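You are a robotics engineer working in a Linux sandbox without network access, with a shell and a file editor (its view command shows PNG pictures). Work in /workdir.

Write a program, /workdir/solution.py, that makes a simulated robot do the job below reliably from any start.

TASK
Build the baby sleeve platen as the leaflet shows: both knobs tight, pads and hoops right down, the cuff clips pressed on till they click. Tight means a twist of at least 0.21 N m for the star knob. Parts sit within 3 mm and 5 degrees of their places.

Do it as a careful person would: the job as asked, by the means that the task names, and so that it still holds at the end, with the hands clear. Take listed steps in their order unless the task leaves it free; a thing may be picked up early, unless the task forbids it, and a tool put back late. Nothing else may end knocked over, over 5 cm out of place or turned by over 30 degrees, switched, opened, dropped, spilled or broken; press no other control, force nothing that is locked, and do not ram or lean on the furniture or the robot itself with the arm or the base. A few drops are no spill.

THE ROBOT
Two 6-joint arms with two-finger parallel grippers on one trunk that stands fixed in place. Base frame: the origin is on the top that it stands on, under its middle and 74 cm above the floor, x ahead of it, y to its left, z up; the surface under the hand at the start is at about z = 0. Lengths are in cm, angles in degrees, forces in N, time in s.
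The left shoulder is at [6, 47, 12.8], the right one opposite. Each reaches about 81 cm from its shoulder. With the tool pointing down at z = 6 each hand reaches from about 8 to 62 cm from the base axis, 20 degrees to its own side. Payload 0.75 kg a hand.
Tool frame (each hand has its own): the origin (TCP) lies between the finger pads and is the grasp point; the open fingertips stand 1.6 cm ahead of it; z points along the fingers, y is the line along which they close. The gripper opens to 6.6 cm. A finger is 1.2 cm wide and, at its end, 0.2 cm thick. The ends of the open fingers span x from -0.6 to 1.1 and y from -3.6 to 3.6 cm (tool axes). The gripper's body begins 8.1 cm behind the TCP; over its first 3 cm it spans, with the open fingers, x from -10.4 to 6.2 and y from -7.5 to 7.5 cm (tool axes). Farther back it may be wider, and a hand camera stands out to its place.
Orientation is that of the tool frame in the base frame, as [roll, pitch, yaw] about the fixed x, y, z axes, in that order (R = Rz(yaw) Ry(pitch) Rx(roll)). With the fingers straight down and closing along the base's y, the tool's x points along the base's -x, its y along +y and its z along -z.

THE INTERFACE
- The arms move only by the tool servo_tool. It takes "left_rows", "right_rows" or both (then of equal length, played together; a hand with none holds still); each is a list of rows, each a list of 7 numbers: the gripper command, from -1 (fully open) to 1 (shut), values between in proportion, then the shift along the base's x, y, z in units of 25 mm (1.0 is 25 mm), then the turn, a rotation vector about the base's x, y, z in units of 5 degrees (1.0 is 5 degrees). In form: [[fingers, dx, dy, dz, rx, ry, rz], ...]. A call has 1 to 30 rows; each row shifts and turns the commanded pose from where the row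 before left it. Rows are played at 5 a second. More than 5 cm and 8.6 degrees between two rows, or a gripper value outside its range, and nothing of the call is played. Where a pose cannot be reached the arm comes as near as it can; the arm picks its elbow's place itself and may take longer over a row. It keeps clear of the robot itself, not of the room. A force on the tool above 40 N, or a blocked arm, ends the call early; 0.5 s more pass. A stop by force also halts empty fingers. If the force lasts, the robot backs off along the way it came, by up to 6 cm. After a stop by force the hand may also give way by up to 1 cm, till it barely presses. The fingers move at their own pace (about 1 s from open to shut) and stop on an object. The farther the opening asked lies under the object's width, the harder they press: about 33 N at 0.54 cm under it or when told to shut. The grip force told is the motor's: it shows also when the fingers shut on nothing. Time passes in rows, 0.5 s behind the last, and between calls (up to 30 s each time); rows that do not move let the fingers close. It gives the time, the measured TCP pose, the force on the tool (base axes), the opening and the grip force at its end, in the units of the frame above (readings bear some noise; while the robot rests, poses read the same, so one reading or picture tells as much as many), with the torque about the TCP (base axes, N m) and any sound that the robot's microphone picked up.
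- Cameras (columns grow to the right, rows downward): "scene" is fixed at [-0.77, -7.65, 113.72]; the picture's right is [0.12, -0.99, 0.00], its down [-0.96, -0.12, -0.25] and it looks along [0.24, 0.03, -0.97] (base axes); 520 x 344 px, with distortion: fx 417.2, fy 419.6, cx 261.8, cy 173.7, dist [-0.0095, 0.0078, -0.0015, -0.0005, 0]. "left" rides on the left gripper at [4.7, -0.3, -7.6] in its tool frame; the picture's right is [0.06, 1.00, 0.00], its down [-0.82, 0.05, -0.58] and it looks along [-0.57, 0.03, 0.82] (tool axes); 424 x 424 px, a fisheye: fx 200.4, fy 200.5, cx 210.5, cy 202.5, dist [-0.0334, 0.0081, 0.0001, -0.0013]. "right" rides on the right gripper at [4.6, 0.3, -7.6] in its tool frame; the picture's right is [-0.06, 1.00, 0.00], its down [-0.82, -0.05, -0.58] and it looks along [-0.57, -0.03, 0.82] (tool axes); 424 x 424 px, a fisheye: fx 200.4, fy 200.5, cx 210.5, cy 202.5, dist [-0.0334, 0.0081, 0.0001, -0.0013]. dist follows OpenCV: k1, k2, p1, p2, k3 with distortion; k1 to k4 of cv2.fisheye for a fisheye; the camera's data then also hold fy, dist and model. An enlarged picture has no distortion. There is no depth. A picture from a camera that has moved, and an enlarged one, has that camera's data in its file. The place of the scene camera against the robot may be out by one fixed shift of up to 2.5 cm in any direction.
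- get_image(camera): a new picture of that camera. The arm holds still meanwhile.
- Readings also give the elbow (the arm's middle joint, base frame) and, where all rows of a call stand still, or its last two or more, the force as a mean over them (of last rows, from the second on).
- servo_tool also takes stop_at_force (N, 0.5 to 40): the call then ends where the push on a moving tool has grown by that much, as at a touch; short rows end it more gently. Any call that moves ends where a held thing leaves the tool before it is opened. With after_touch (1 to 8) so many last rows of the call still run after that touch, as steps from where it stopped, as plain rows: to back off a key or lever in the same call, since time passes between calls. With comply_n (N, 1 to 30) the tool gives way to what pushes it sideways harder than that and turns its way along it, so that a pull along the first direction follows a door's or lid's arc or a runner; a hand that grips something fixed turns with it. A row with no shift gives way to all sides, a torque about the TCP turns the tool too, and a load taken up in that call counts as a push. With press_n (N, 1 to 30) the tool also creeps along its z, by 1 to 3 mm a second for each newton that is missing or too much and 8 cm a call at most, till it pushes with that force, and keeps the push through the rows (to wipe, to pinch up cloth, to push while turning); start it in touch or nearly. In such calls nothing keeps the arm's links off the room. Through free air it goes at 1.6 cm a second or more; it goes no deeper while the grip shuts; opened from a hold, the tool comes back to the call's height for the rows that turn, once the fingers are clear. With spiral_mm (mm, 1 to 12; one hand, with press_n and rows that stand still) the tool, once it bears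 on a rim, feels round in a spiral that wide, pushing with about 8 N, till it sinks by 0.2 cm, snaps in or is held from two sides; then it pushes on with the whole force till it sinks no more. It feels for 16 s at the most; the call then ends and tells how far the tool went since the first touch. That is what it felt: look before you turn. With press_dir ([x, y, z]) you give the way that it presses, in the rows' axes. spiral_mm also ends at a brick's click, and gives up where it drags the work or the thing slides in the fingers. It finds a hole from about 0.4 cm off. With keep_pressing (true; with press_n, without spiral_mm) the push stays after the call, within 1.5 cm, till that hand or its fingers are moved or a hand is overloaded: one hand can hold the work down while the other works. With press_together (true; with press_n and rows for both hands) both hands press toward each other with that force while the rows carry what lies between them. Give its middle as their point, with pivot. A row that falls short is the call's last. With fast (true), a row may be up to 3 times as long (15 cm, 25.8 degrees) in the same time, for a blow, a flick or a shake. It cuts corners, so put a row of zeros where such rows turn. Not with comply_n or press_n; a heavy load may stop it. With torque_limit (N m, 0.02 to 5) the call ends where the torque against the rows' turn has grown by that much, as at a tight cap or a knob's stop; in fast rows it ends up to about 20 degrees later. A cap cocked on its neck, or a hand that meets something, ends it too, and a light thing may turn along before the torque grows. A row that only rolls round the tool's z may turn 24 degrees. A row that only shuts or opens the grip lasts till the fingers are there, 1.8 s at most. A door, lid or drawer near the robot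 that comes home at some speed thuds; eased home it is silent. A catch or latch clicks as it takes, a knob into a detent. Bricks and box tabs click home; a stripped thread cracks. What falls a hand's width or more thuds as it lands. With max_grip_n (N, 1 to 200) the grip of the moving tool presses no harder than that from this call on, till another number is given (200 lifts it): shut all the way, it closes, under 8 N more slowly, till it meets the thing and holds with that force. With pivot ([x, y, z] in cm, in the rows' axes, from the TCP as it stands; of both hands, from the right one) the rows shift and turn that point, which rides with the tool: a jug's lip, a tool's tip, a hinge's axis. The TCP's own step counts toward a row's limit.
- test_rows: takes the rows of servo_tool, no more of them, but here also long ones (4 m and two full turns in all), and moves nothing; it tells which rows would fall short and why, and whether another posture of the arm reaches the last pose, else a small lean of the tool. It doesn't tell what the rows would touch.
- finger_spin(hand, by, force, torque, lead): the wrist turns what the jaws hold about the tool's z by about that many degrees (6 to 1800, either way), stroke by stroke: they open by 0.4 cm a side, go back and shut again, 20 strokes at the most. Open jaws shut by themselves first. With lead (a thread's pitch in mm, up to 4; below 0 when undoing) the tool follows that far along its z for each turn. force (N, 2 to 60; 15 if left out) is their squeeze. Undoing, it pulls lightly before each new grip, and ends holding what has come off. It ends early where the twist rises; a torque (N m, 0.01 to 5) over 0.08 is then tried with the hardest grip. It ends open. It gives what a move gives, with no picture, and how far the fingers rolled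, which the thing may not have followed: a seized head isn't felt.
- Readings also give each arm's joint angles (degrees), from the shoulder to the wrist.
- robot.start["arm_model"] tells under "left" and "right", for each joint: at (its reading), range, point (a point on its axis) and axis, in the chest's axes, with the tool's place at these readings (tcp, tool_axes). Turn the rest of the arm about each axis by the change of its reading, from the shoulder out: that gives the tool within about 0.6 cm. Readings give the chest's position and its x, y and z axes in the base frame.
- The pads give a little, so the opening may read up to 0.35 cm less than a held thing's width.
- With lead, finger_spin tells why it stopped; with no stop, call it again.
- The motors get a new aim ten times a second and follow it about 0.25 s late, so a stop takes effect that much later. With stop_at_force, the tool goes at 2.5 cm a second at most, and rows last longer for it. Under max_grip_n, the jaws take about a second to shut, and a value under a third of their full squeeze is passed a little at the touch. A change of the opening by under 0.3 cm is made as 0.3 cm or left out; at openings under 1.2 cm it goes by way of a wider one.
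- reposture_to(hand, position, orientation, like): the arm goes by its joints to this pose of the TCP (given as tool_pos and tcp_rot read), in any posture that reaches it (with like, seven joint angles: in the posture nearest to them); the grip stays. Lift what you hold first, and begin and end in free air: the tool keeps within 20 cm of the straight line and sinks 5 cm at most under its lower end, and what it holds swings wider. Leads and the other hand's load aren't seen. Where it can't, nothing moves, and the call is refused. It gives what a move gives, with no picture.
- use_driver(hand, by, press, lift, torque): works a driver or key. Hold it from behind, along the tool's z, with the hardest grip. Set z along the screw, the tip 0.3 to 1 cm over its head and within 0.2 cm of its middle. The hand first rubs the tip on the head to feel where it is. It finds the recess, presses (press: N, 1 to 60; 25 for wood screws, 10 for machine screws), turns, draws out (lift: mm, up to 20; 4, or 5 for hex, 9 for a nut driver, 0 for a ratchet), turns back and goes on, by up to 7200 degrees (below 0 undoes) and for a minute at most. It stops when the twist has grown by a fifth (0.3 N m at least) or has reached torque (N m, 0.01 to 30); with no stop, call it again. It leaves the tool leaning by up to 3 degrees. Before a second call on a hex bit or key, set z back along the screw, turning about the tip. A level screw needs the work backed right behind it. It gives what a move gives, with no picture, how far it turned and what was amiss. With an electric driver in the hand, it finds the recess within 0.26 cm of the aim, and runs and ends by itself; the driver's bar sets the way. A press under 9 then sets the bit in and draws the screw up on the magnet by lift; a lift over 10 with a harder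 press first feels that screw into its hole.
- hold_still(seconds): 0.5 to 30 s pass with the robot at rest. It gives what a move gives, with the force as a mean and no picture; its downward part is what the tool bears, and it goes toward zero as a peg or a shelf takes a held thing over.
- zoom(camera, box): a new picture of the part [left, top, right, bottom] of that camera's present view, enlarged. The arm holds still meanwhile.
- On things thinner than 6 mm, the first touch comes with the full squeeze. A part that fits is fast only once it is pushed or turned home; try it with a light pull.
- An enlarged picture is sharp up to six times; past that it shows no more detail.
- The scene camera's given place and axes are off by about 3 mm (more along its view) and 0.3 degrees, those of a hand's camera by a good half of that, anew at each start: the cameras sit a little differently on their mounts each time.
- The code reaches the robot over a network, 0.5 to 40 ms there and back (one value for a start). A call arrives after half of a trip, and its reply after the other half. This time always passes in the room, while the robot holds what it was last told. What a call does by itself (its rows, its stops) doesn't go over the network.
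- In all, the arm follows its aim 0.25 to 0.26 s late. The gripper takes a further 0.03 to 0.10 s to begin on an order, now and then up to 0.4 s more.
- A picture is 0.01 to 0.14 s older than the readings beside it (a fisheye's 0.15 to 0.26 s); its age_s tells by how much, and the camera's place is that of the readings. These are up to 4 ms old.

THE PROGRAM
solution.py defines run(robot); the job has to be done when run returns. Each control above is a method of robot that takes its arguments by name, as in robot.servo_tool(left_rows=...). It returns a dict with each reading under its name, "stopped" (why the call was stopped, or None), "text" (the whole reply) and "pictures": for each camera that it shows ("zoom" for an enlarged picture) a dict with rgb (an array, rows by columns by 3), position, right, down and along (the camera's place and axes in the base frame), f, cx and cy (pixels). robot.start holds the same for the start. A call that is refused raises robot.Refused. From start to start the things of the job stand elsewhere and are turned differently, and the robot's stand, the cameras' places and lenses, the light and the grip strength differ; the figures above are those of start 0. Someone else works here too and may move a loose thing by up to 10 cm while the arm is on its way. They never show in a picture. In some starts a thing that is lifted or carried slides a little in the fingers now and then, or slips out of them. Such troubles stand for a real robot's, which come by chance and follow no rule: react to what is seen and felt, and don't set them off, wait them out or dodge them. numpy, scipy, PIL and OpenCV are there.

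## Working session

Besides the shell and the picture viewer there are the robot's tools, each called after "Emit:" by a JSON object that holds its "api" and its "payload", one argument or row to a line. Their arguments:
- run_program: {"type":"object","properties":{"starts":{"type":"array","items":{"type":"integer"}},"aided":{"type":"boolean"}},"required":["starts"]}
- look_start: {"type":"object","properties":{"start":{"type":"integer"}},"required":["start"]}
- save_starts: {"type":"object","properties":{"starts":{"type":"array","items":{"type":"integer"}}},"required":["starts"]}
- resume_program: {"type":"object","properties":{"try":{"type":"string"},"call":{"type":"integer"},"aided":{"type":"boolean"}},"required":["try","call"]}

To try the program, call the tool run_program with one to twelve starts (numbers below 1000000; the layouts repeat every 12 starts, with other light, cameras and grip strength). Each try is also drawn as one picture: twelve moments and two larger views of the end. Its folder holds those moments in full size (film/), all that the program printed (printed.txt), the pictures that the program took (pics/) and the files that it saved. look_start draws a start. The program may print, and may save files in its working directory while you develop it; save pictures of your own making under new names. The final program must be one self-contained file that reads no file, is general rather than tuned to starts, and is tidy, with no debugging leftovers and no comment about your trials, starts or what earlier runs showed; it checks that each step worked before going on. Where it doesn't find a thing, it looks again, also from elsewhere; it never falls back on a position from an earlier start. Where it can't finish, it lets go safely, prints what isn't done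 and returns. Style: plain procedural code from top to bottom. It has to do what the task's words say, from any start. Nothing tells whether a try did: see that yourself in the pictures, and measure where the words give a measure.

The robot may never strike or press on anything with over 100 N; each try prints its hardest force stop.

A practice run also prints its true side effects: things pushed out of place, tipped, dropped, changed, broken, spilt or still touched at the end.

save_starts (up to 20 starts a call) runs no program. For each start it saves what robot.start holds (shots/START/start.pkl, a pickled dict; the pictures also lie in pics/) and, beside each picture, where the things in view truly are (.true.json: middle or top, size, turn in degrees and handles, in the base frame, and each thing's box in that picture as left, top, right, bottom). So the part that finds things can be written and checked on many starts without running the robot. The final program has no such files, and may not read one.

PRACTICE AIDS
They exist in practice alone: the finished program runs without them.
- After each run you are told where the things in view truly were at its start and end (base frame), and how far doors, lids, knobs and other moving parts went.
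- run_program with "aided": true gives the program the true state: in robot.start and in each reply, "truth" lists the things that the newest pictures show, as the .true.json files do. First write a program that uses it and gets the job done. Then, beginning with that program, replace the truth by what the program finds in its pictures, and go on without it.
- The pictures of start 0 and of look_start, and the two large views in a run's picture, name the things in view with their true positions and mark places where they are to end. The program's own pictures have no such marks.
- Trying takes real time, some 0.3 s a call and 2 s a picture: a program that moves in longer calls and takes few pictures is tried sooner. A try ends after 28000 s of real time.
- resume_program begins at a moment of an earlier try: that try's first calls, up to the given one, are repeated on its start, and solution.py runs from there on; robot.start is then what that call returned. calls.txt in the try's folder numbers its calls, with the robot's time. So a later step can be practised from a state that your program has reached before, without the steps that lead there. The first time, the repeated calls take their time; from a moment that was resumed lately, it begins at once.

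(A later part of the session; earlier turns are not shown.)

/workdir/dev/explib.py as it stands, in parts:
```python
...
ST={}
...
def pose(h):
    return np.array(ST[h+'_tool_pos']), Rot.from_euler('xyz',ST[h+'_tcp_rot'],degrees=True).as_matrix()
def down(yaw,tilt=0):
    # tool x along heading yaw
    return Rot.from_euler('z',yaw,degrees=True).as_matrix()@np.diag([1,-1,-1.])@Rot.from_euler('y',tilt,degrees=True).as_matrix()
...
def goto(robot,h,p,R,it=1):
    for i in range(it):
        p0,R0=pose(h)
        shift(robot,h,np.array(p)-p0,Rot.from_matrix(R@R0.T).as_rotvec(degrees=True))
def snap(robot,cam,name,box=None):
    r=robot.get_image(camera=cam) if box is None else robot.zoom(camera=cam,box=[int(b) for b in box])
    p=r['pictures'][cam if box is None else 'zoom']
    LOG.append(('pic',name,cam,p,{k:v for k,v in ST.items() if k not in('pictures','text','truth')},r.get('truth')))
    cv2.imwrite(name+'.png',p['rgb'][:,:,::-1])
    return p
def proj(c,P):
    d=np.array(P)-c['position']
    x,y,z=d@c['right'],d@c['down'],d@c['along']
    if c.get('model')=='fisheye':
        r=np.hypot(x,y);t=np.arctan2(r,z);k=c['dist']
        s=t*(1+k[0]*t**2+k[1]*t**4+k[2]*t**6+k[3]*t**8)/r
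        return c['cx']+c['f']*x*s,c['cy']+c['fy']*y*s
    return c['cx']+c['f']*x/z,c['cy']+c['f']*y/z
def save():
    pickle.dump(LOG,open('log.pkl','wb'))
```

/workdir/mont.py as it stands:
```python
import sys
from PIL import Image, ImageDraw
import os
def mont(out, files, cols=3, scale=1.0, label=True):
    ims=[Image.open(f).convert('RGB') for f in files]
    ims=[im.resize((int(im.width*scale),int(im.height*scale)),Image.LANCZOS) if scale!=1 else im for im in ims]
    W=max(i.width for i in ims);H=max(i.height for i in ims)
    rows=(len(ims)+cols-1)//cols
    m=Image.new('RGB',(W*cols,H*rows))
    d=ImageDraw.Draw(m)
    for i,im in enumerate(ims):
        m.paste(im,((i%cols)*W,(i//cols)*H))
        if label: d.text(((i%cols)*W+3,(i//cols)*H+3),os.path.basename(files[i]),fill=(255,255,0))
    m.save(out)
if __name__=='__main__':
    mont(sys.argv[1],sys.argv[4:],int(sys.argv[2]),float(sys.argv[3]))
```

View /workdir/m.png

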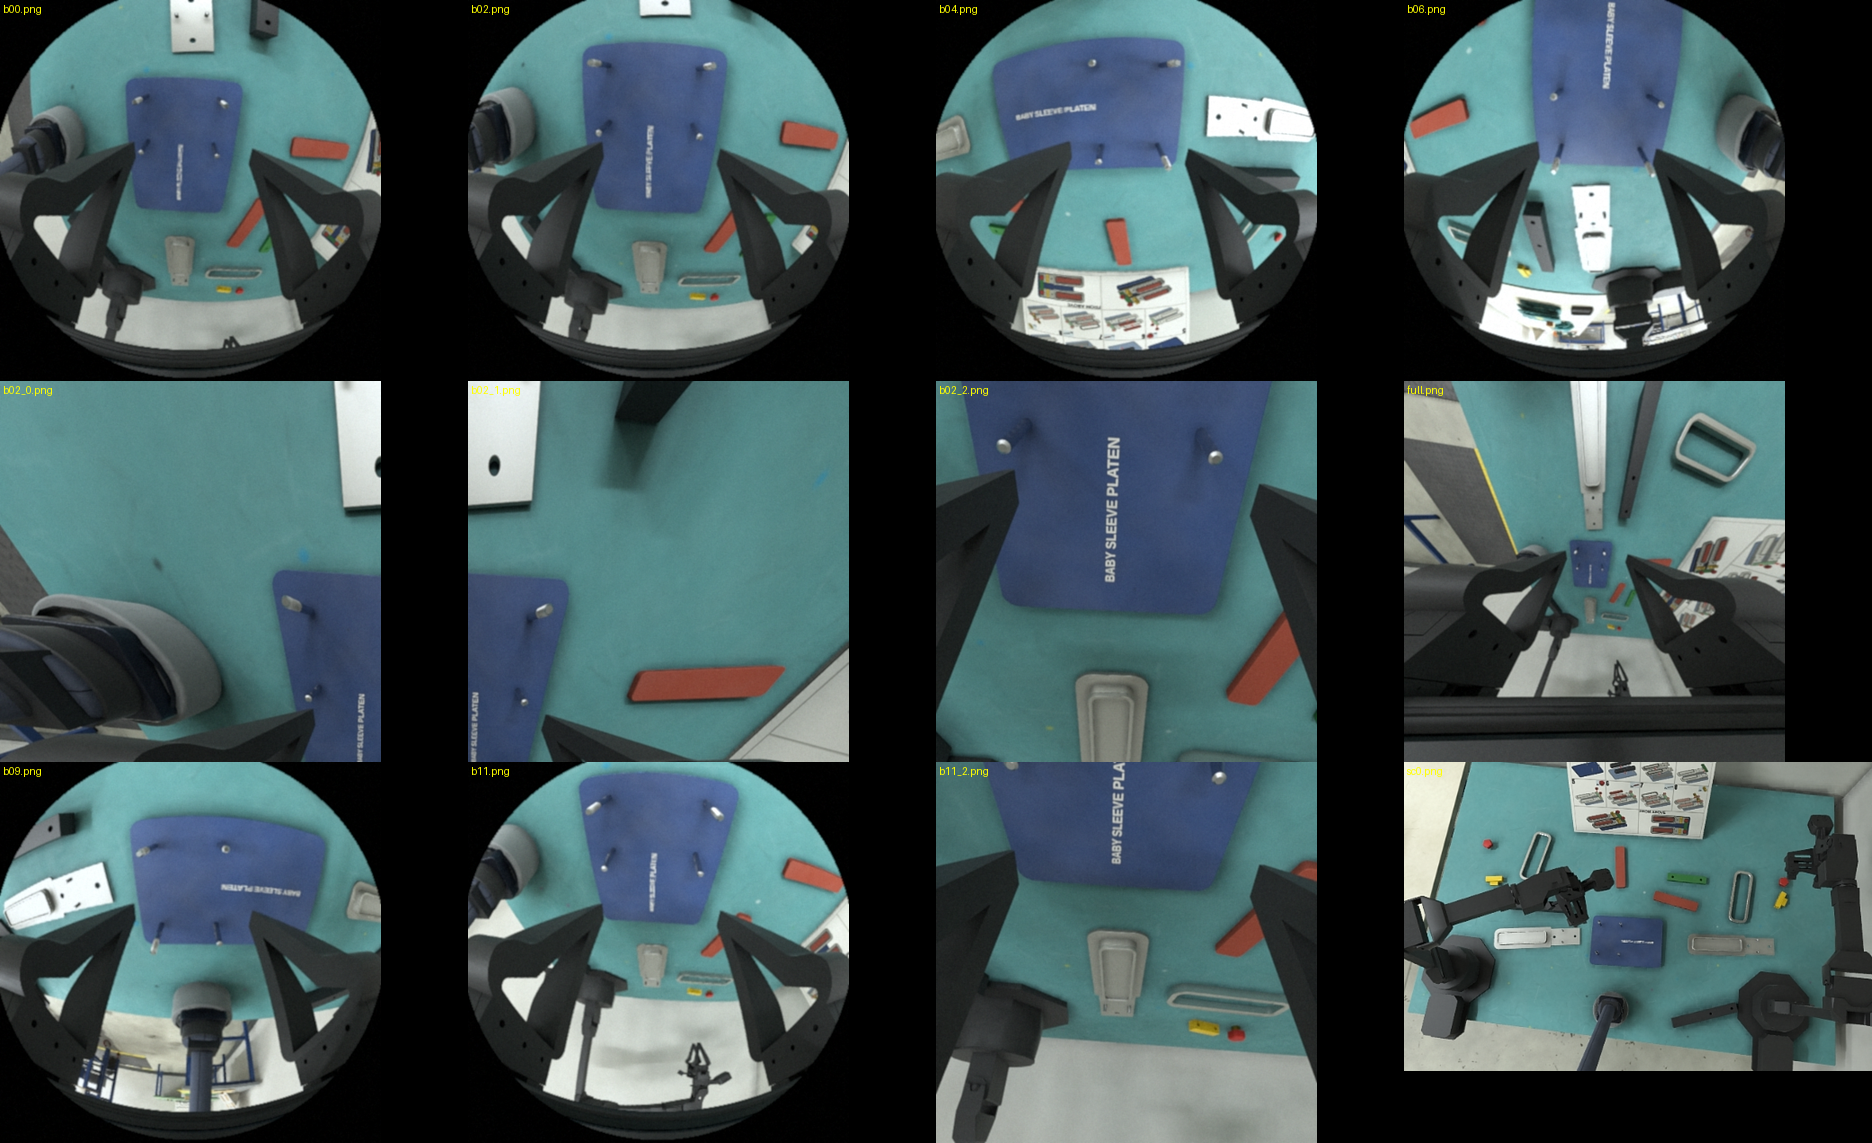

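```bash
cd /workdir; cat > dev/ov0.py <<'EOF'
import pickle,sys,numpy as np,cv2
sys.path.insert(0,'dev')
from explib import proj
from scipy.spatial.transform import Rotation as Rot
L=pickle.load(open('runs/005_start0/log.pkl','rb'))
pics={e[1]:e for e in L if e[0]=='pic'}
out=[]
for n in ['b00','b02','b04','b06','b09','b11']:
    p=pics[n][3]
    im=cv2.resize(p['rgb'][:,:,::-1],None,fx=1.5,fy=1.5)
    R=Rot.from_euler('z',94,degrees=True).as_matrix()
    for t in np.linspace(-1,1,30):
        for q in ([10.75*t,7.5,.8],[10.75*t,-7.5,.8],[10.75,7.5*t,.8],[-10.75,7.5*t,.8]):
            u,v=proj(p,R@q+[20.5,-1.9,0])
            cv2.circle(im,(int(u*1.5),int(v*1.5)),1,(0,255,255),-1)
    out.append(im)
cv2.imwrite('m.png',np.vstack([np.hstack(out[:3]),np.hstack(out[3:])])[:,:])
for n in ['b02_0','b02_1','b02_2','full']:
    print({k:v for k,v in pics[n][3].items() if k in('f','cx','cy')})
print({k:v for k,v in pics['b02'][3].items() if k!='rgb'})
EOF
python3 dev/ov0.py
```

```text
{'f': 191.1, 'cx': 409.6, 'cy': 409.6}
{'f': 190.4, 'cx': 15.5, 'cy': 408.1}
{'f': 393.7, 'cx': 213.3, 'cy': 191.2}
{'f': 98.8, 'cx': 211.8, 'cy': 211.8}
{'position': array([20.43,  4.6 , 19.57]), 'right': array([0.9917, 0.1289, 0.0026]), 'down': array([ 0.1039, -0.81  ,  0.5771]), 'along': array([ 0.0764, -0.572 , -0.8166]), 'f': 200.4, 'cx': 210.5, 'cy': 202.5, 'fy': 200.5, 'dist': array([-0.0334,  0.0081,  0.0001, -0.0013]), 'model': 'fisheye', 'age_s': 0.242}
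```

View /workdir/m.png

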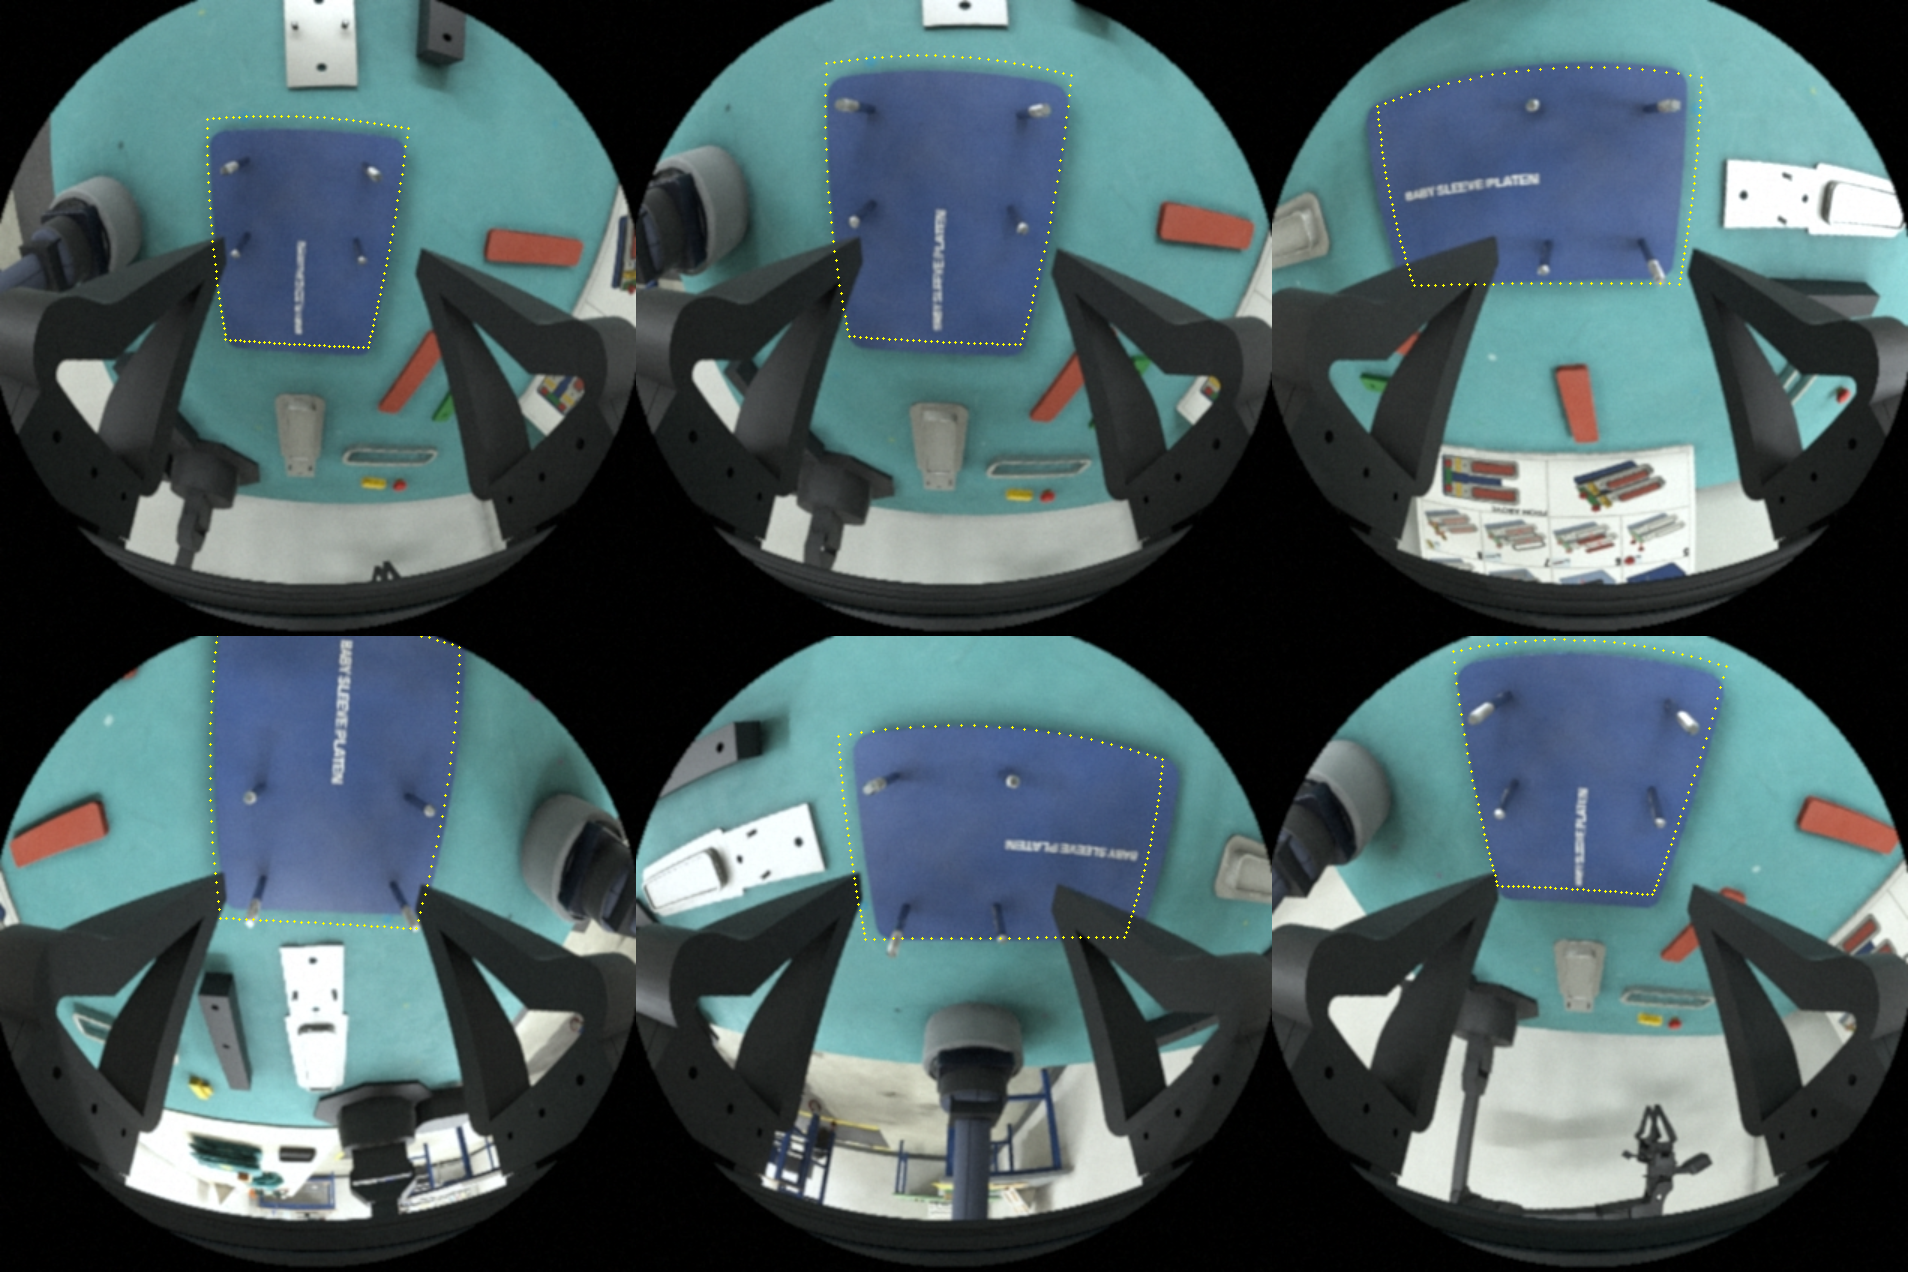

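```bash
cd /workdir; cat > dev/e2.py <<'EOF'
def zat(robot,h,name,p,P,w):
    u,v=proj(p,P)
    u=np.clip(u,w/2,424-w/2);v=np.clip(v,w/2,424-w/2)
    snap(robot,h,name,[u-w/2,v-w/2,u+w/2,v+w/2])
def loc(c,yaw,q):
    return np.array([c[0],c[1],0])+Rot.from_euler('z',yaw,degrees=True).apply(q)
def view(robot,h,name,P,yaw,tilt,dist,targets):
    R=down(yaw,tilt)
    cam=np.array([4.7,-.3 if h=='left' else .3,-7.6]);al=np.array([-.57,0,.82])
    al=Rot.from_euler('y',17,degrees=True).apply(al)
    p=np.array(P)-R@(cam+al*dist)
    p0,R0=pose(h)
    goto(robot,h,[p0[0],p0[1],18],R0)
    goto(robot,h,[p[0],p[1],18],R)
    goto(robot,h,p,R,2)
    robot.hold_still(seconds=1)
    print(name,p.round(1),pose(h)[0],ST[h+'_joint angles'])
    f=snap(robot,h,name)
    for i,(Q,w) in enumerate(targets):
        zat(robot,h,name+'_%d'%i,f,Q,w)
def run(robot):
    ST.update(robot.start)
    h='left'
    k=(46.5,46.5,1.2)
    view(robot,h,'knobA',k,180,0,13,[(k,70)])
    view(robot,h,'knobB',k,180,-48,13,[(k,70)])
    c=(34.6,42.1,.8)
    view(robot,h,'clipA',c,188,0,13,[(c,110)])
    view(robot,h,'clipB',c,188,-48,14,[(c,100)])
    view(robot,h,'clipC',c,8,-25,13,[(c,110)])
    view(robot,h,'clipD',c,98,-45,14,[(c,80)])
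    H=lambda q:loc((44.4,30.7),171,q)
    view(robot,h,'hoopA',H([0,0,1]),171,0,15,[(H([0,0,1]),170),(H([7,0,1]),100),(H([-7,0,1]),100)])
    view(robot,h,'hoopB',H([7,0,1]),150,-45,14,[(H([7,0,1]),100)])
    r=lambda q:loc((28.1,26.2),-87,q)
    view(robot,h,'risA',r([4,0,3]),93,0,13,[(r([4,0,3]),170),(r([7.8,0,3]),70),(r([1.5,0,3]),70)])
    view(robot,h,'risB',r([4,0,3]),183,0,13,[(r([4,0,3]),170),(r([7.8,0,3]),70),(r([1.5,0,3]),70)])
    B=lambda q:loc((18.5,25.5),-81,q)
    view(robot,h,'bedA',B([6,0,1]),99,0,13,[(B([6,0,1]),170),(B([3,0,1]),100),(B([8,0,1]),100),(B([11,0,1]),100)])
    view(robot,h,'bedB',B([-2,0,1]),99,0,15,[(B([-2,0,1]),170),(B([3,0,1]),100),(B([-9,0,1]),100)])
    view(robot,h,'bedC',B([6,0,1]),189,-40,15,[(B([6,0,1]),170),(B([3,0,1]),70),(B([8,0,1]),70),(B([12,0,1]),70)])
    view(robot,h,'bedD',B([-9,0,1]),189,0,14,[(B([-9,0,1]),170),(B([-11,0,1]),100)])
    A=lambda q:loc((20.5,-1.9),94,q)
    view(robot,h,'baseA',A([8.7,4.3,5]),120,-45,13,[(A([8.7,4.3,5.5]),70),(A([2.4,4.3,4.5]),70),(A([8.7,4.3,1]),100),(A([5,0,3]),200)])
    view(robot,h,'baseB',A([5,-4.3,5]),130,-10,13,[(A([8.7,-4.3,5.5]),70),(A([2.4,-4.3,4.5]),70),(A([5,0,3]),200)])
    p=(44.2,3.2,.5)
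    view(robot,h,'padA',p,189,0,15,[(p,170),(loc(p,189,[6,0,.5]),80)])
    view(robot,h,'padB',loc(p,189,[5,0,.5]),130,-35,14,[(loc(p,189,[5,0,.5]),100)])
    p0,R0=pose(h)
    goto(robot,h,[p0[0],p0[1],18],R0)
    goto(robot,h,[35,40,20],down(180))
    h='right'
    b=lambda q:loc((42.7,-18.2),-180,q)
    view(robot,h,'barA',b([0,0,1]),270,0,14,[(b([0,0,1]),170),(b([0,4.3,1]),70),(b([0,-4.3,1]),70)])
    view(robot,h,'barB',b([0,0,1]),180,0,14,[(b([0,0,1]),190),(b([0,4.3,1]),70),(b([0,-4.3,1]),70)])
    save()
EOF
cat dev/explib.py dev/e2.py > solution.py
```

```text
(no output)
```

Emit:
{"api": "run_program", "payload": {
  "starts": [0],
  "aided": true
}}

```text
start 0: the program ran to its end; ended at 170 s after 167 calls; force stops 0; side effects: none; picture: runs/006_start0/film.png
truly, at the start (base frame, cm): platen base middle [20.5, -1.9, 3.2], turned 94.0 degrees; bed riser middle [28.1, 26.2, 1.5], turned -87.0 degrees; sleeve bed middle [18.5, 25.5, 0.8], turned -81.0 degrees; bed pad middle [44.2, 3.2, 0.5], turned -171.0 degrees; small hoop middle [44.4, 30.7, 0.7], turned 171.0 degrees; bed riser middle [1.6, -26.8, 1.5], turned -70.0 degrees; sleeve bed middle [23.1, -33.6, 0.8], turned -85.0 degrees; bed pad middle [34.9, -15.5, 0.5], turned -100.0 degrees; small hoop middle [38.7, -35.5, 0.7], turned 175.0 degrees; bridge bar middle [42.7, -18.2, 0.5], turned -180.0 degrees; cuff clip middle [34.6, 42.1, 0.8], turned -172.0 degrees; star knob middle [46.5, 46.5, 1.2], turned -146.0 degrees; cuff clip middle [38.8, -48.4, 0.8], turned -112.0 degrees; star knob middle [44.9, -48.5, 1.2], turned -3.0 degrees; folded teal shirt middle [36.2, 89.7, 6.5], turned -90.0 degrees
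truly, at the end (base frame, cm): platen base middle [20.5, -1.9, 3.2], turned 94.0 degrees; bed riser middle [28.1, 26.2, 1.5], turned -87.0 degrees; sleeve bed middle [18.5, 25.5, 0.8], turned -81.0 degrees; bed pad middle [44.2, 3.2, 0.5], turned -171.0 degrees; small hoop middle [44.4, 30.7, 0.7], turned 171.0 degrees; bed riser middle [1.6, -26.8, 1.5], turned -70.0 degrees; sleeve bed middle [23.1, -33.6, 0.8], turned -85.0 degrees; bed pad middle [34.9, -15.5, 0.5], turned -100.0 degrees; small hoop middle [38.7, -35.5, 0.7], turned 175.0 degrees; bridge bar middle [42.7, -18.2, 0.5], turned -180.0 degrees; cuff clip middle [34.6, 42.1, 0.8], turned -172.0 degrees; cuff clip middle [38.8, -48.4, 0.8], turned -112.0 degrees; star knob middle [44.9, -48.5, 1.2], turned -3.0 degrees; leaflet middle [65.3, -0.6, 13.3], turned -87.0 degrees
knobA [47.2 46.8  6. ] [47.25 46.8   5.87] [0.2, 17.3, 0.0, 100.2, 0.0, 62.5, 0.5]
knobB [43.5 46.8  4.9] [43.39 46.73  4.95] [0.6, -1.1, 0.0, 146.2, 1.4, -13.0, -0.8]
clipA [35.3 42.5  5.6] [35.2  42.47  5.45] [8.8, -1.4, 0.0, 127.1, 0.1, 54.4, 16.6]
clipB [30.6 41.8  4.9] [30.55 41.92  4.87] [36.0, -20.0, 0.0, 165.9, -97.6, 31.4, 131.4]
clipC [36.  42.   5.4] [35.95 41.88  5.26] [6.1, 15.2, 0.0, 108.9, 5.6, 80.1, -168.6]
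clipD [34.4 45.8  5.1] [34.11 45.64  4.84] [-25.9, 7.2, 0.0, 132.5, 47.4, 66.6, -137.6]
hoopA [44.6 31.   7.7] [44.53 30.77  7.56] [22.7, 16.9, 0.0, 97.3, 0.2, 65.8, 13.8]
hoopB [34.4 33.9  5.3] [34.17 33.93  5.04] [20.6, -12.5, 0.0, 156.0, 138.5, 10.1, -145.4]
risA [28.6 21.5  7.8] [28.63 21.4   7.76] [48.5, 3.8, 0.0, 115.4, 0.0, 60.6, -38.9]
risB [29.  22.5  7.8] [29.   22.48  7.77] [46.8, 2.7, 0.0, 116.7, 0.0, 60.2, 49.8]
bedA [19.8 18.9  5.8] [19.75 18.97  5.68] [64.0, 1.1, 0.0, 123.5, -0.2, 55.4, -17.5]
bedB [18.5 27.4  7.7] [18.4  27.74  7.23] [57.1, -15.1, 0.0, 137.6, 0.2, 58.6, -23.9]
bedC [15.3 19.2  6.2] [17.34 23.8  18.19] [76.6, -25.2, 0.0, 125.5, -17.4, 71.3, 36.7]
bedD [17.5 34.8  6.7] [17.49 34.69  6.69] [46.7, -28.1, 0.0, 149.0, 0.2, 59.2, 55.8]
baseA [14.4  9.1  8.9] [16.14 23.03 17.62] [76.7, -29.8, 0.0, 130.5, -14.3, 62.3, 59.1]
baseB [24.6  3.7  9.8] [24.79  3.71  9.76] [67.9, 19.2, 0.0, 89.8, -3.8, 61.5, 19.5]
padA [44.3  3.5  7.2] [44.2   3.51  6.83] [48.7, 55.5, 0.0, 30.9, 0.0, 94.1, 57.8]
padB [37.6  4.9  5.4] [37.47  5.15  4.89] [54.1, 21.4, 0.0, 103.5, -7.3, 20.9, 10.1]
barA [ 43.  -17.8   6.7] [ 43.01 -17.69   6.68] [38.5, 27.1, 0.0, 82.7, -0.2, 70.2, -51.9]
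barB [ 43.1 -18.5   6.7] [ 43.02 -18.59   6.52] [37.4, 26.3, 0.0, 84.4, 0.2, 69.5, 37.5]
```

```bash
cd /workdir/runs/006_start0; python3 ../../mont.py ../../m.png 4 1 knobA_0.png knobB_0.png clipA_0.png clipB_0.png clipC_0.png clipD_0.png hoopA_0.png hoopA_1.png hoopB_0.png risA_0.png risA_1.png risB_0.png baseB_0.png baseB_1.png padB_0.png barA_1.png;  python3 ../../mont.py ../../m2.png 4 1 bedA.png bedA_0.png bedA_1.png bedA_2.png bedA_3.png bedB_0.png bedB_1.png bedB_2.png bedD_0.png bedD_1.png bedC_1.png bedC_2.png
```

```text
(no output)
```

View /workdir/m.png

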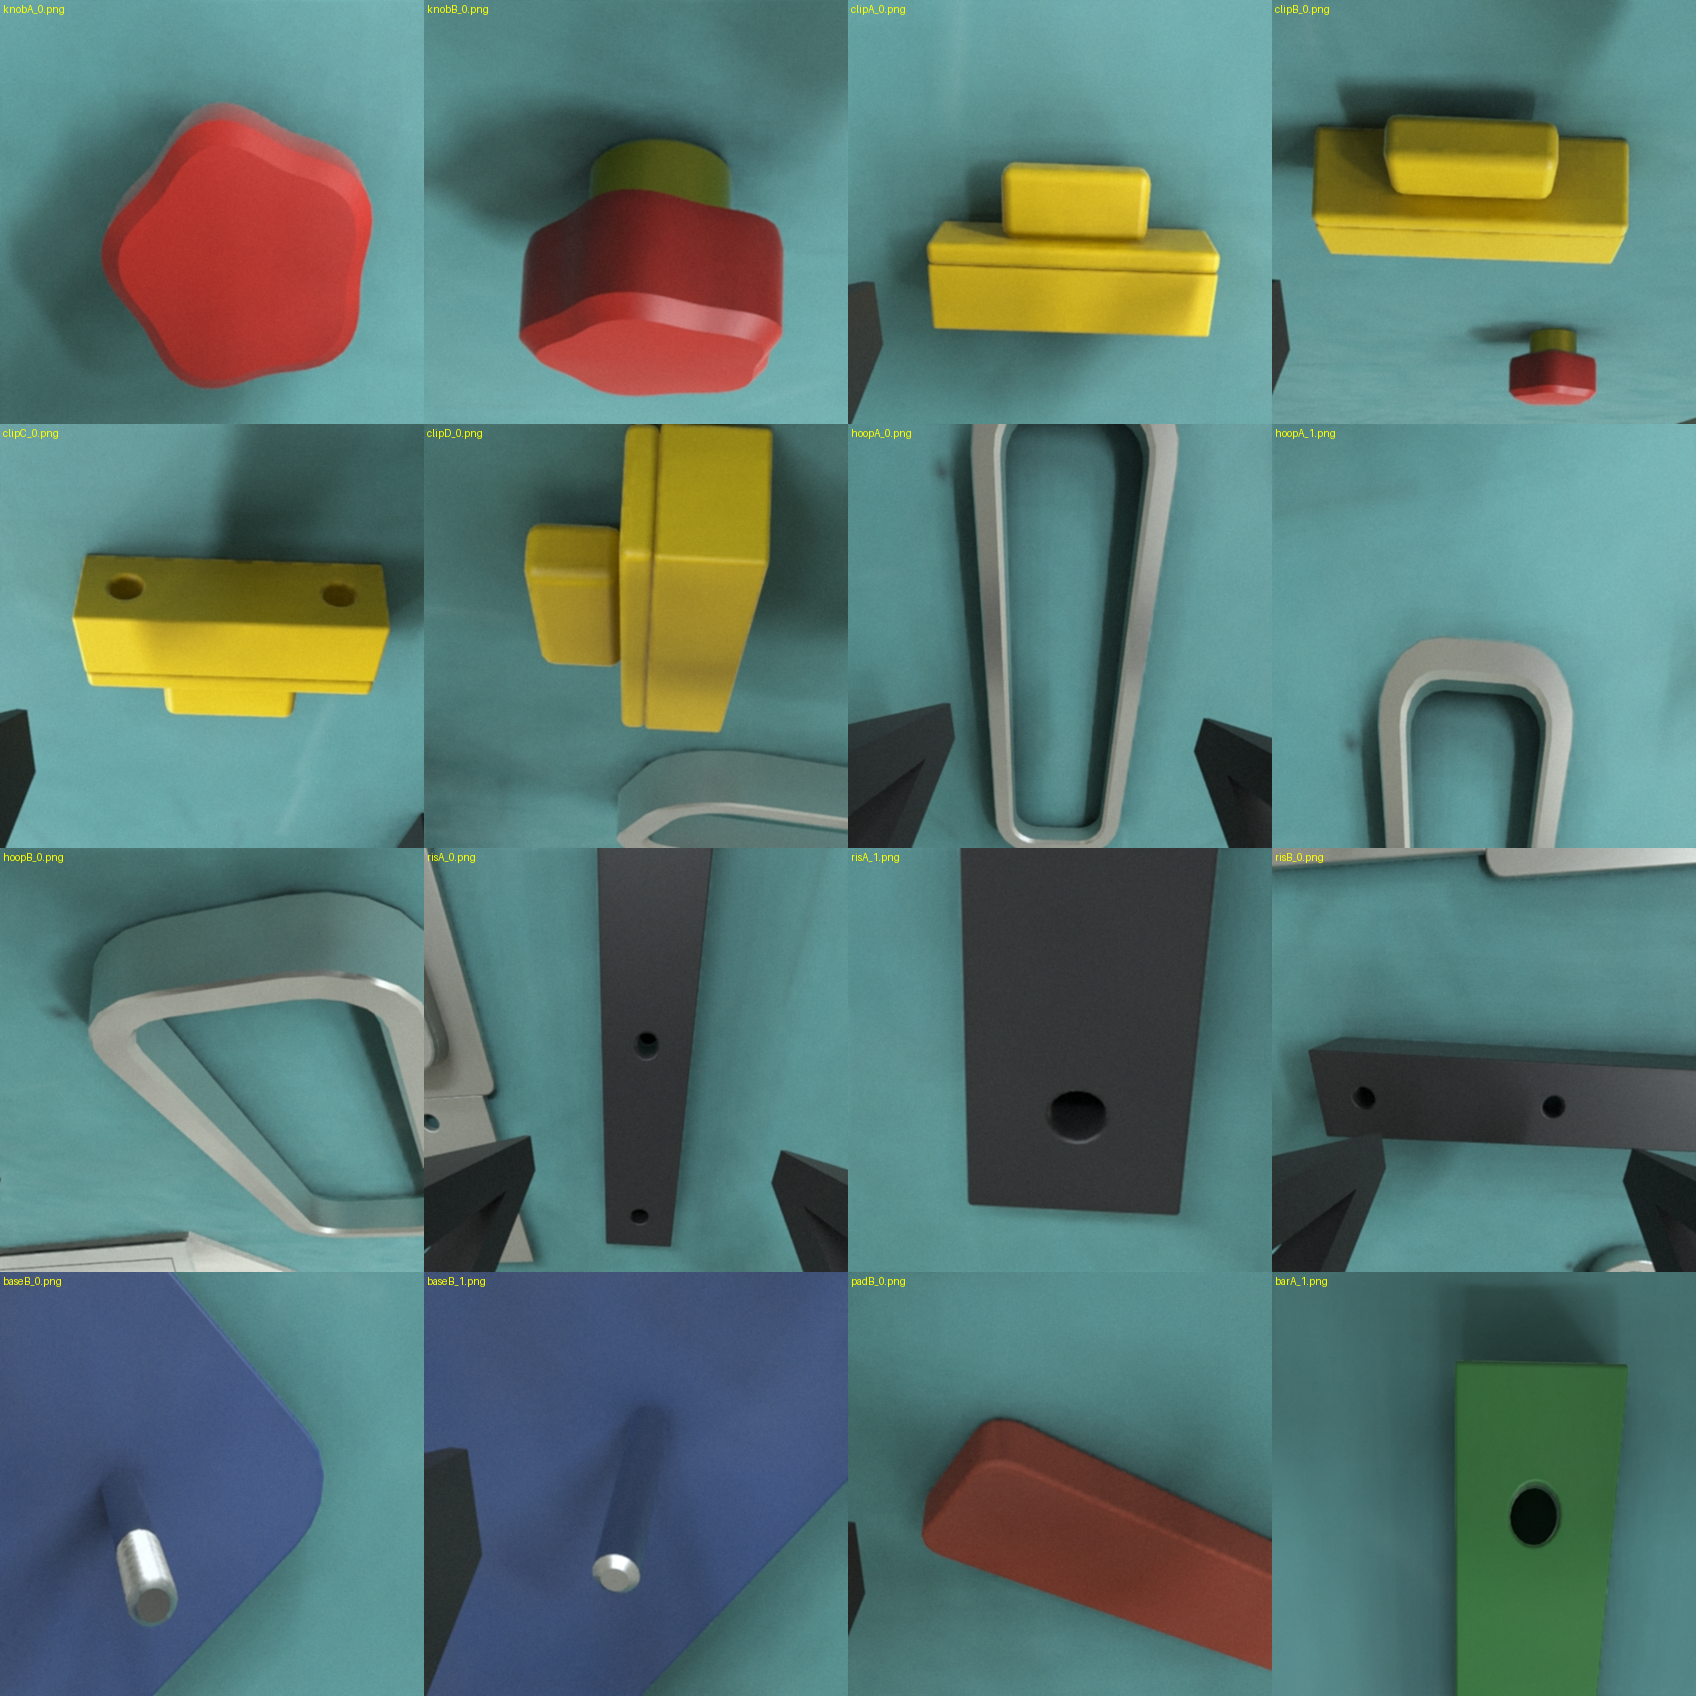

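View /workdir/m2.png

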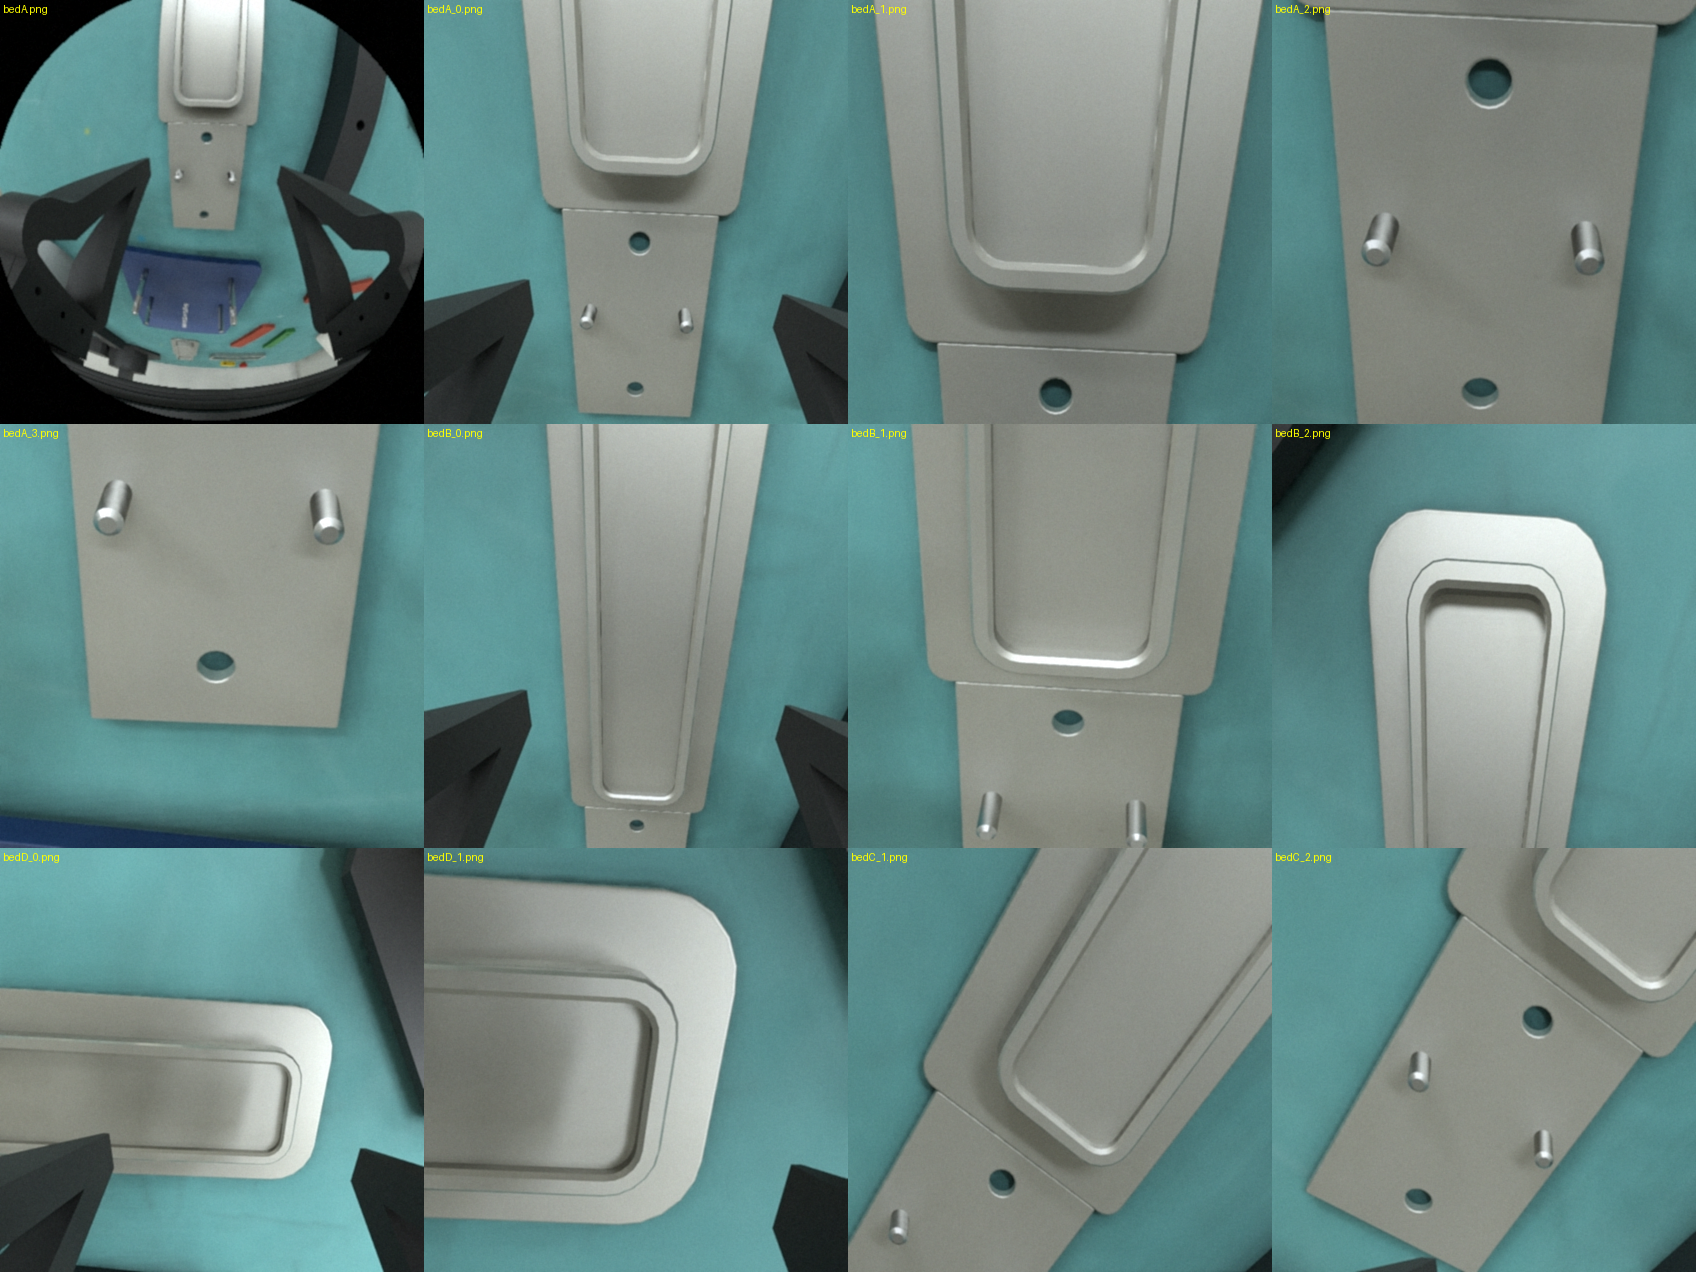

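```bash
cd /workdir; cat > dev/geo0.py <<'EOF'
"""offline geometry measurement: parametric models + bundle fit"""
import pickle,sys,numpy as np,cv2
from scipy.spatial.transform import Rotation as Rot
from scipy.optimize import least_squares
from scipy.ndimage import gaussian_filter1d
def unit(v): return v/np.linalg.norm(v,axis=-1,keepdims=True)
def project(c,P):
    d=P-c['position']
    x,y,z=d@c['right'],d@c['down'],d@c['along']
    if c.get('model')=='fisheye':
        r=np.hypot(x,y)+1e-9;t=np.arctan2(r,z);k=c['dist']
        s=t*(1+k[0]*t**2+k[1]*t**4+k[2]*t**6+k[3]*t**8)/r
        return np.stack([c['cx']+c['f']*x*s,c['cy']+c['fy']*y*s],-1)
    z=np.maximum(z,1e-3)
    return np.stack([c['cx']+c['f']*x/z,c['cy']+c['f']*y/z],-1)
def line(a,b,n,A,B,mode,lo=.04):
    a,b=np.array(a,float),np.array(b,float)
    t=np.linspace(lo,1-lo,n)[:,None]
    return np.hstack([a+(b-a)*t,np.tile([*unit(b-a),*A,*B,mode],(n,1))])
UP=(0,0,1)
def rect(x0,x1,y0,y1,z,r,nx,ny,A=UP,mode=0,inner=False,sides='nsew'):
    s=-1 if inner else 1
    o=[]
    if 's' in sides:o.append(line((x0+r,y0,z),(x1-r,y0,z),nx,A,(0,-s,0),mode))
    if 'n' in sides:o.append(line((x0+r,y1,z),(x1-r,y1,z),nx,A,(0,s,0),mode))
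    if 'w' in sides:o.append(line((x0,y0+r,z),(x0,y1-r,z),ny,A,(-s,0,0),mode))
    if 'e' in sides:o.append(line((x1,y0+r,z),(x1,y1-r,z),ny,A,(s,0,0),mode))
    return np.vstack(o)
def circ(x,y,z,r,n,inner=False,mode=0):
    a=np.arange(n)*2*np.pi/n;c,s=np.cos(a),np.sin(a);o=np.zeros(n);g=-1 if inner else 1
    return np.stack([x+r*c,y+r*s,o+z,-s,c,o,o,o,o+1,g*c,g*s,o,o+mode],1)
def TT(c,yaw,z=0):
    T=np.eye(4);T[:3,:3]=Rot.from_euler('z',yaw,degrees=True).as_matrix();T[:3,3]=[c[0],c[1],z];return T
def pert(T,x):
    S=T.copy();S[:3,:3]=Rot.from_rotvec(np.radians(x[3:6])).as_matrix()@T[:3,:3];S[:3,3]+=x[:3];return S
def finger_mask(p):
    return None
def search(p,E,T,rng,occ=None):
    P=E[:,:3]@T[:3,:3].T+T[:3,3];Tn=E[:,3:6]@T[:3,:3].T
    v=unit(p['position']-P)
    a=np.sum(v*(E[:,6:9]@T[:3,:3].T),1);b=np.sum(v*(E[:,9:12]@T[:3,:3].T),1)
    ok=np.where(E[:,12]==1,(a>0)!=(b>0),(a>0.05)|(b>0.05))
    ok&=(-v@p['along'])>.3
    u=project(p,P);t=project(p,P+Tn*.01)-u;sc=np.linalg.norm(t,axis=1);t/=sc[:,None]+1e-12
    n=np.stack([-t[:,1],t[:,0]],1)
    H,W=p['rgb'].shape[:2]
    m=rng+3
    ok&=(u[:,0]>m)&(u[:,0]<W-m)&(u[:,1]>m)&(u[:,1]<H-m)
    if p.get('model')=='fisheye': ok&=np.hypot(u[:,0]-211,u[:,1]-203)<200-rng
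    i=np.nonzero(ok)[0]
    if len(i)==0: return i,u[i],n[i],np.zeros(0)
    u,n,t=u[i],n[i],t[i]
    s=np.arange(-rng-3,rng+3.01,.5)
    img=p['rgb'].astype(np.float32)
    pr=0
    for k in(-1.5,0,1.5):
        q=(u+k*t)[:,None]+s[None,:,None]*n[:,None]
        pr=pr+cv2.remap(img,q[...,0].astype(np.float32),q[...,1].astype(np.float32),cv2.INTER_LINEAR,borderMode=cv2.BORDER_REPLICATE)/3
    g=np.linalg.norm(gaussian_filter1d(pr,1.6,axis=1,order=1,mode='nearest'),axis=2)*2
    w=np.exp(-.5*(s/(rng*.7))**2)*(abs(s)<=rng)
    pk=np.zeros_like(g);pk[:,1:-1]=g[:,1:-1]*((g[:,1:-1]>=g[:,:-2])&(g[:,1:-1]>g[:,2:]))
    j=np.clip(np.argmax(pk*w,1),1,len(s)-2);r=np.arange(len(i))
    y0,y1,y2=g[r,j-1],g[r,j],g[r,j+1]
    off=s[j]+.5*np.clip(.5*(y0-y2)/np.minimum(y0-2*y1+y2,-1e-6),-1,1)
    good=(pk*w)[r,j]>2.0
    return i[good],(u+off[:,None]*n)[good],n[good],y1[good]
def bundle(model,par,free,groups,ranges,prior=(2,2,2,5,5,5),verbose=True):
    """groups: list of [T,[pics]]"""
    par=dict(par)
    for rng in ranges:
        E=model(par)
        obs=[]
        for gi,(T,ps) in enumerate(groups):
            for p in ps:
                d=np.linalg.norm(p['position']-T[:3,3])
                rp=int(np.clip(rng*p['f']/d,2,40))
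                obs.append((gi,p,*search(p,E,T,rp),max(.3,rp/6)))
        fr=free if rng<.35 else []
        def res(x,raw=False):
            q=dict(par);q.update({k:par[k]+x[i] for i,k in enumerate(fr)})
            E=model(q);Ts=[pert(g[0],x[len(fr)+6*i:][:6]) for i,g in enumerate(groups)]
            o=[]
            for gi,p,i,m,n,w,sg in obs:
                T=Ts[gi];o.append(np.sum((project(p,E[i,:3]@T[:3,:3].T+T[:3,3])-m)*n,1)/(1 if raw else sg))
            if raw: return o
            return np.concatenate(o+[x[:len(fr)]/.5,x[len(fr):]/np.tile(prior,len(groups))])
        sol=least_squares(res,np.zeros(len(fr)+6*len(groups)),loss='cauchy',max_nfev=15)
        x=sol.x;rr=res(x,True)
        for i,k in enumerate(fr): par[k]+=x[i]
        for i,g in enumerate(groups): g[0]=pert(g[0],x[len(fr)+6*i:][:6])
    sd=np.sqrt(np.diag(np.linalg.pinv(sol.jac.T@sol.jac)))
    if verbose:
        print({k:(round(float(par[k]),3),round(float(sd[i]),3)) for i,k in enumerate(fr)})
        print('median res',[round(float(np.median(abs(r))),2) for r in rr if len(r)][:30])
    return par,obs
def draw(p,E,T,sc=1.5):
    im=cv2.resize(p['rgb'][:,:,::-1],None,fx=sc,fy=sc,interpolation=cv2.INTER_CUBIC)
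    for u in project(p,E[:,:3]@T[:3,:3].T+T[:3,3]):
        if abs(u).max()<5000: cv2.circle(im,(int(((u[0]+.5)*sc-.5)*16),int(((u[1]+.5)*sc-.5)*16)),14,(255,0,255),-1,cv2.LINE_AA,4)
    return im
def sheet(ims,cols,name='m.png'):
    H=max(i.shape[0] for i in ims);W=max(i.shape[1] for i in ims)
    m=np.zeros((H*((len(ims)+cols-1)//cols),W*cols,3),np.uint8)
    for k,i in enumerate(ims): m[k//cols*H:][:i.shape[0],k%cols*W:k%cols*W+i.shape[1]]=i
    cv2.imwrite(name,m)
def load(run):
    L=pickle.load(open(f'runs/{run}/log.pkl','rb'))
    return {e[1]:dict(e[3],st=e[4]) for e in L if e[0]=='pic'}
def group(pics,name,fish=False):
    return [p for n,p in pics.items() if n.startswith(name+'_') or (fish and n==name)]
EOF
cat > dev/g_base.py <<'EOF'
from geo0 import *
pics=load('005_start0');p6=load('006_start0')
def base(q):
    o=[rect(-10.75,10.75,-q['hy'],q['hy'],q['t'],1.2,60,40,mode=1),rect(-10.75,10.75,-q['hy'],q['hy'],0,1.2,60,40,A=(0,0,-1),mode=1)]
    if q['pins']:
      for s in(1,-1):
        o.append(circ(q['sx'],s*q['sy'],q['sz'],q['sr'],16))
        o.append(circ(q['px'],s*q['py'],q['pz'],q['pr'],16))
    return np.vstack(o)
par=dict(hy=7.5,t=.8,sx=8.7,sy=4.3,sz=6.4,sr=.19,px=2.4,py=4.3,pz=4.9,pr=.19,pins=0)
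names=['b%02d'%i for i in range(15)]
G=[[TT((20.5,-1.9),94),group(pics,n,True)] for n in names]
bundle(base,par,[],G,[1.5,1,.6,.3,.2])
for n,g in zip(names,G):
    T=g[0];T0=TT((20.5,-1.9),94)
    print(n,g[1][0]['st']['left_joint angles'],(T[:3,3]-T0[:3,3]).round(2),Rot.from_matrix(T[:3,:3]@T0[:3,:3].T).as_rotvec(degrees=True).round(2))
pickle.dump([g[0] for g in G],open('dev/baseT.pkl','wb'))
# triangulate pin tops from bright blobs
par['pins']=1
sheet([draw(G[i][1][j],base(par),G[i][0],1.2) for i,j in[(2,3),(2,1),(4,3),(6,3),(9,3),(11,0)]],3)
EOF
cd /workdir; PYTHONPATH=dev python3 dev/g_base.py
```

```text
Traceback (most recent call last):
  File "/workdir/dev/g_base.py", line 1, in <module>
    from geo0 import *
  File "/workdir/dev/geo0.py", line 2, in <module>
    import pickle,sys,numpy as np,cv2
ModuleNotFoundError: No module named 'cv2'
```

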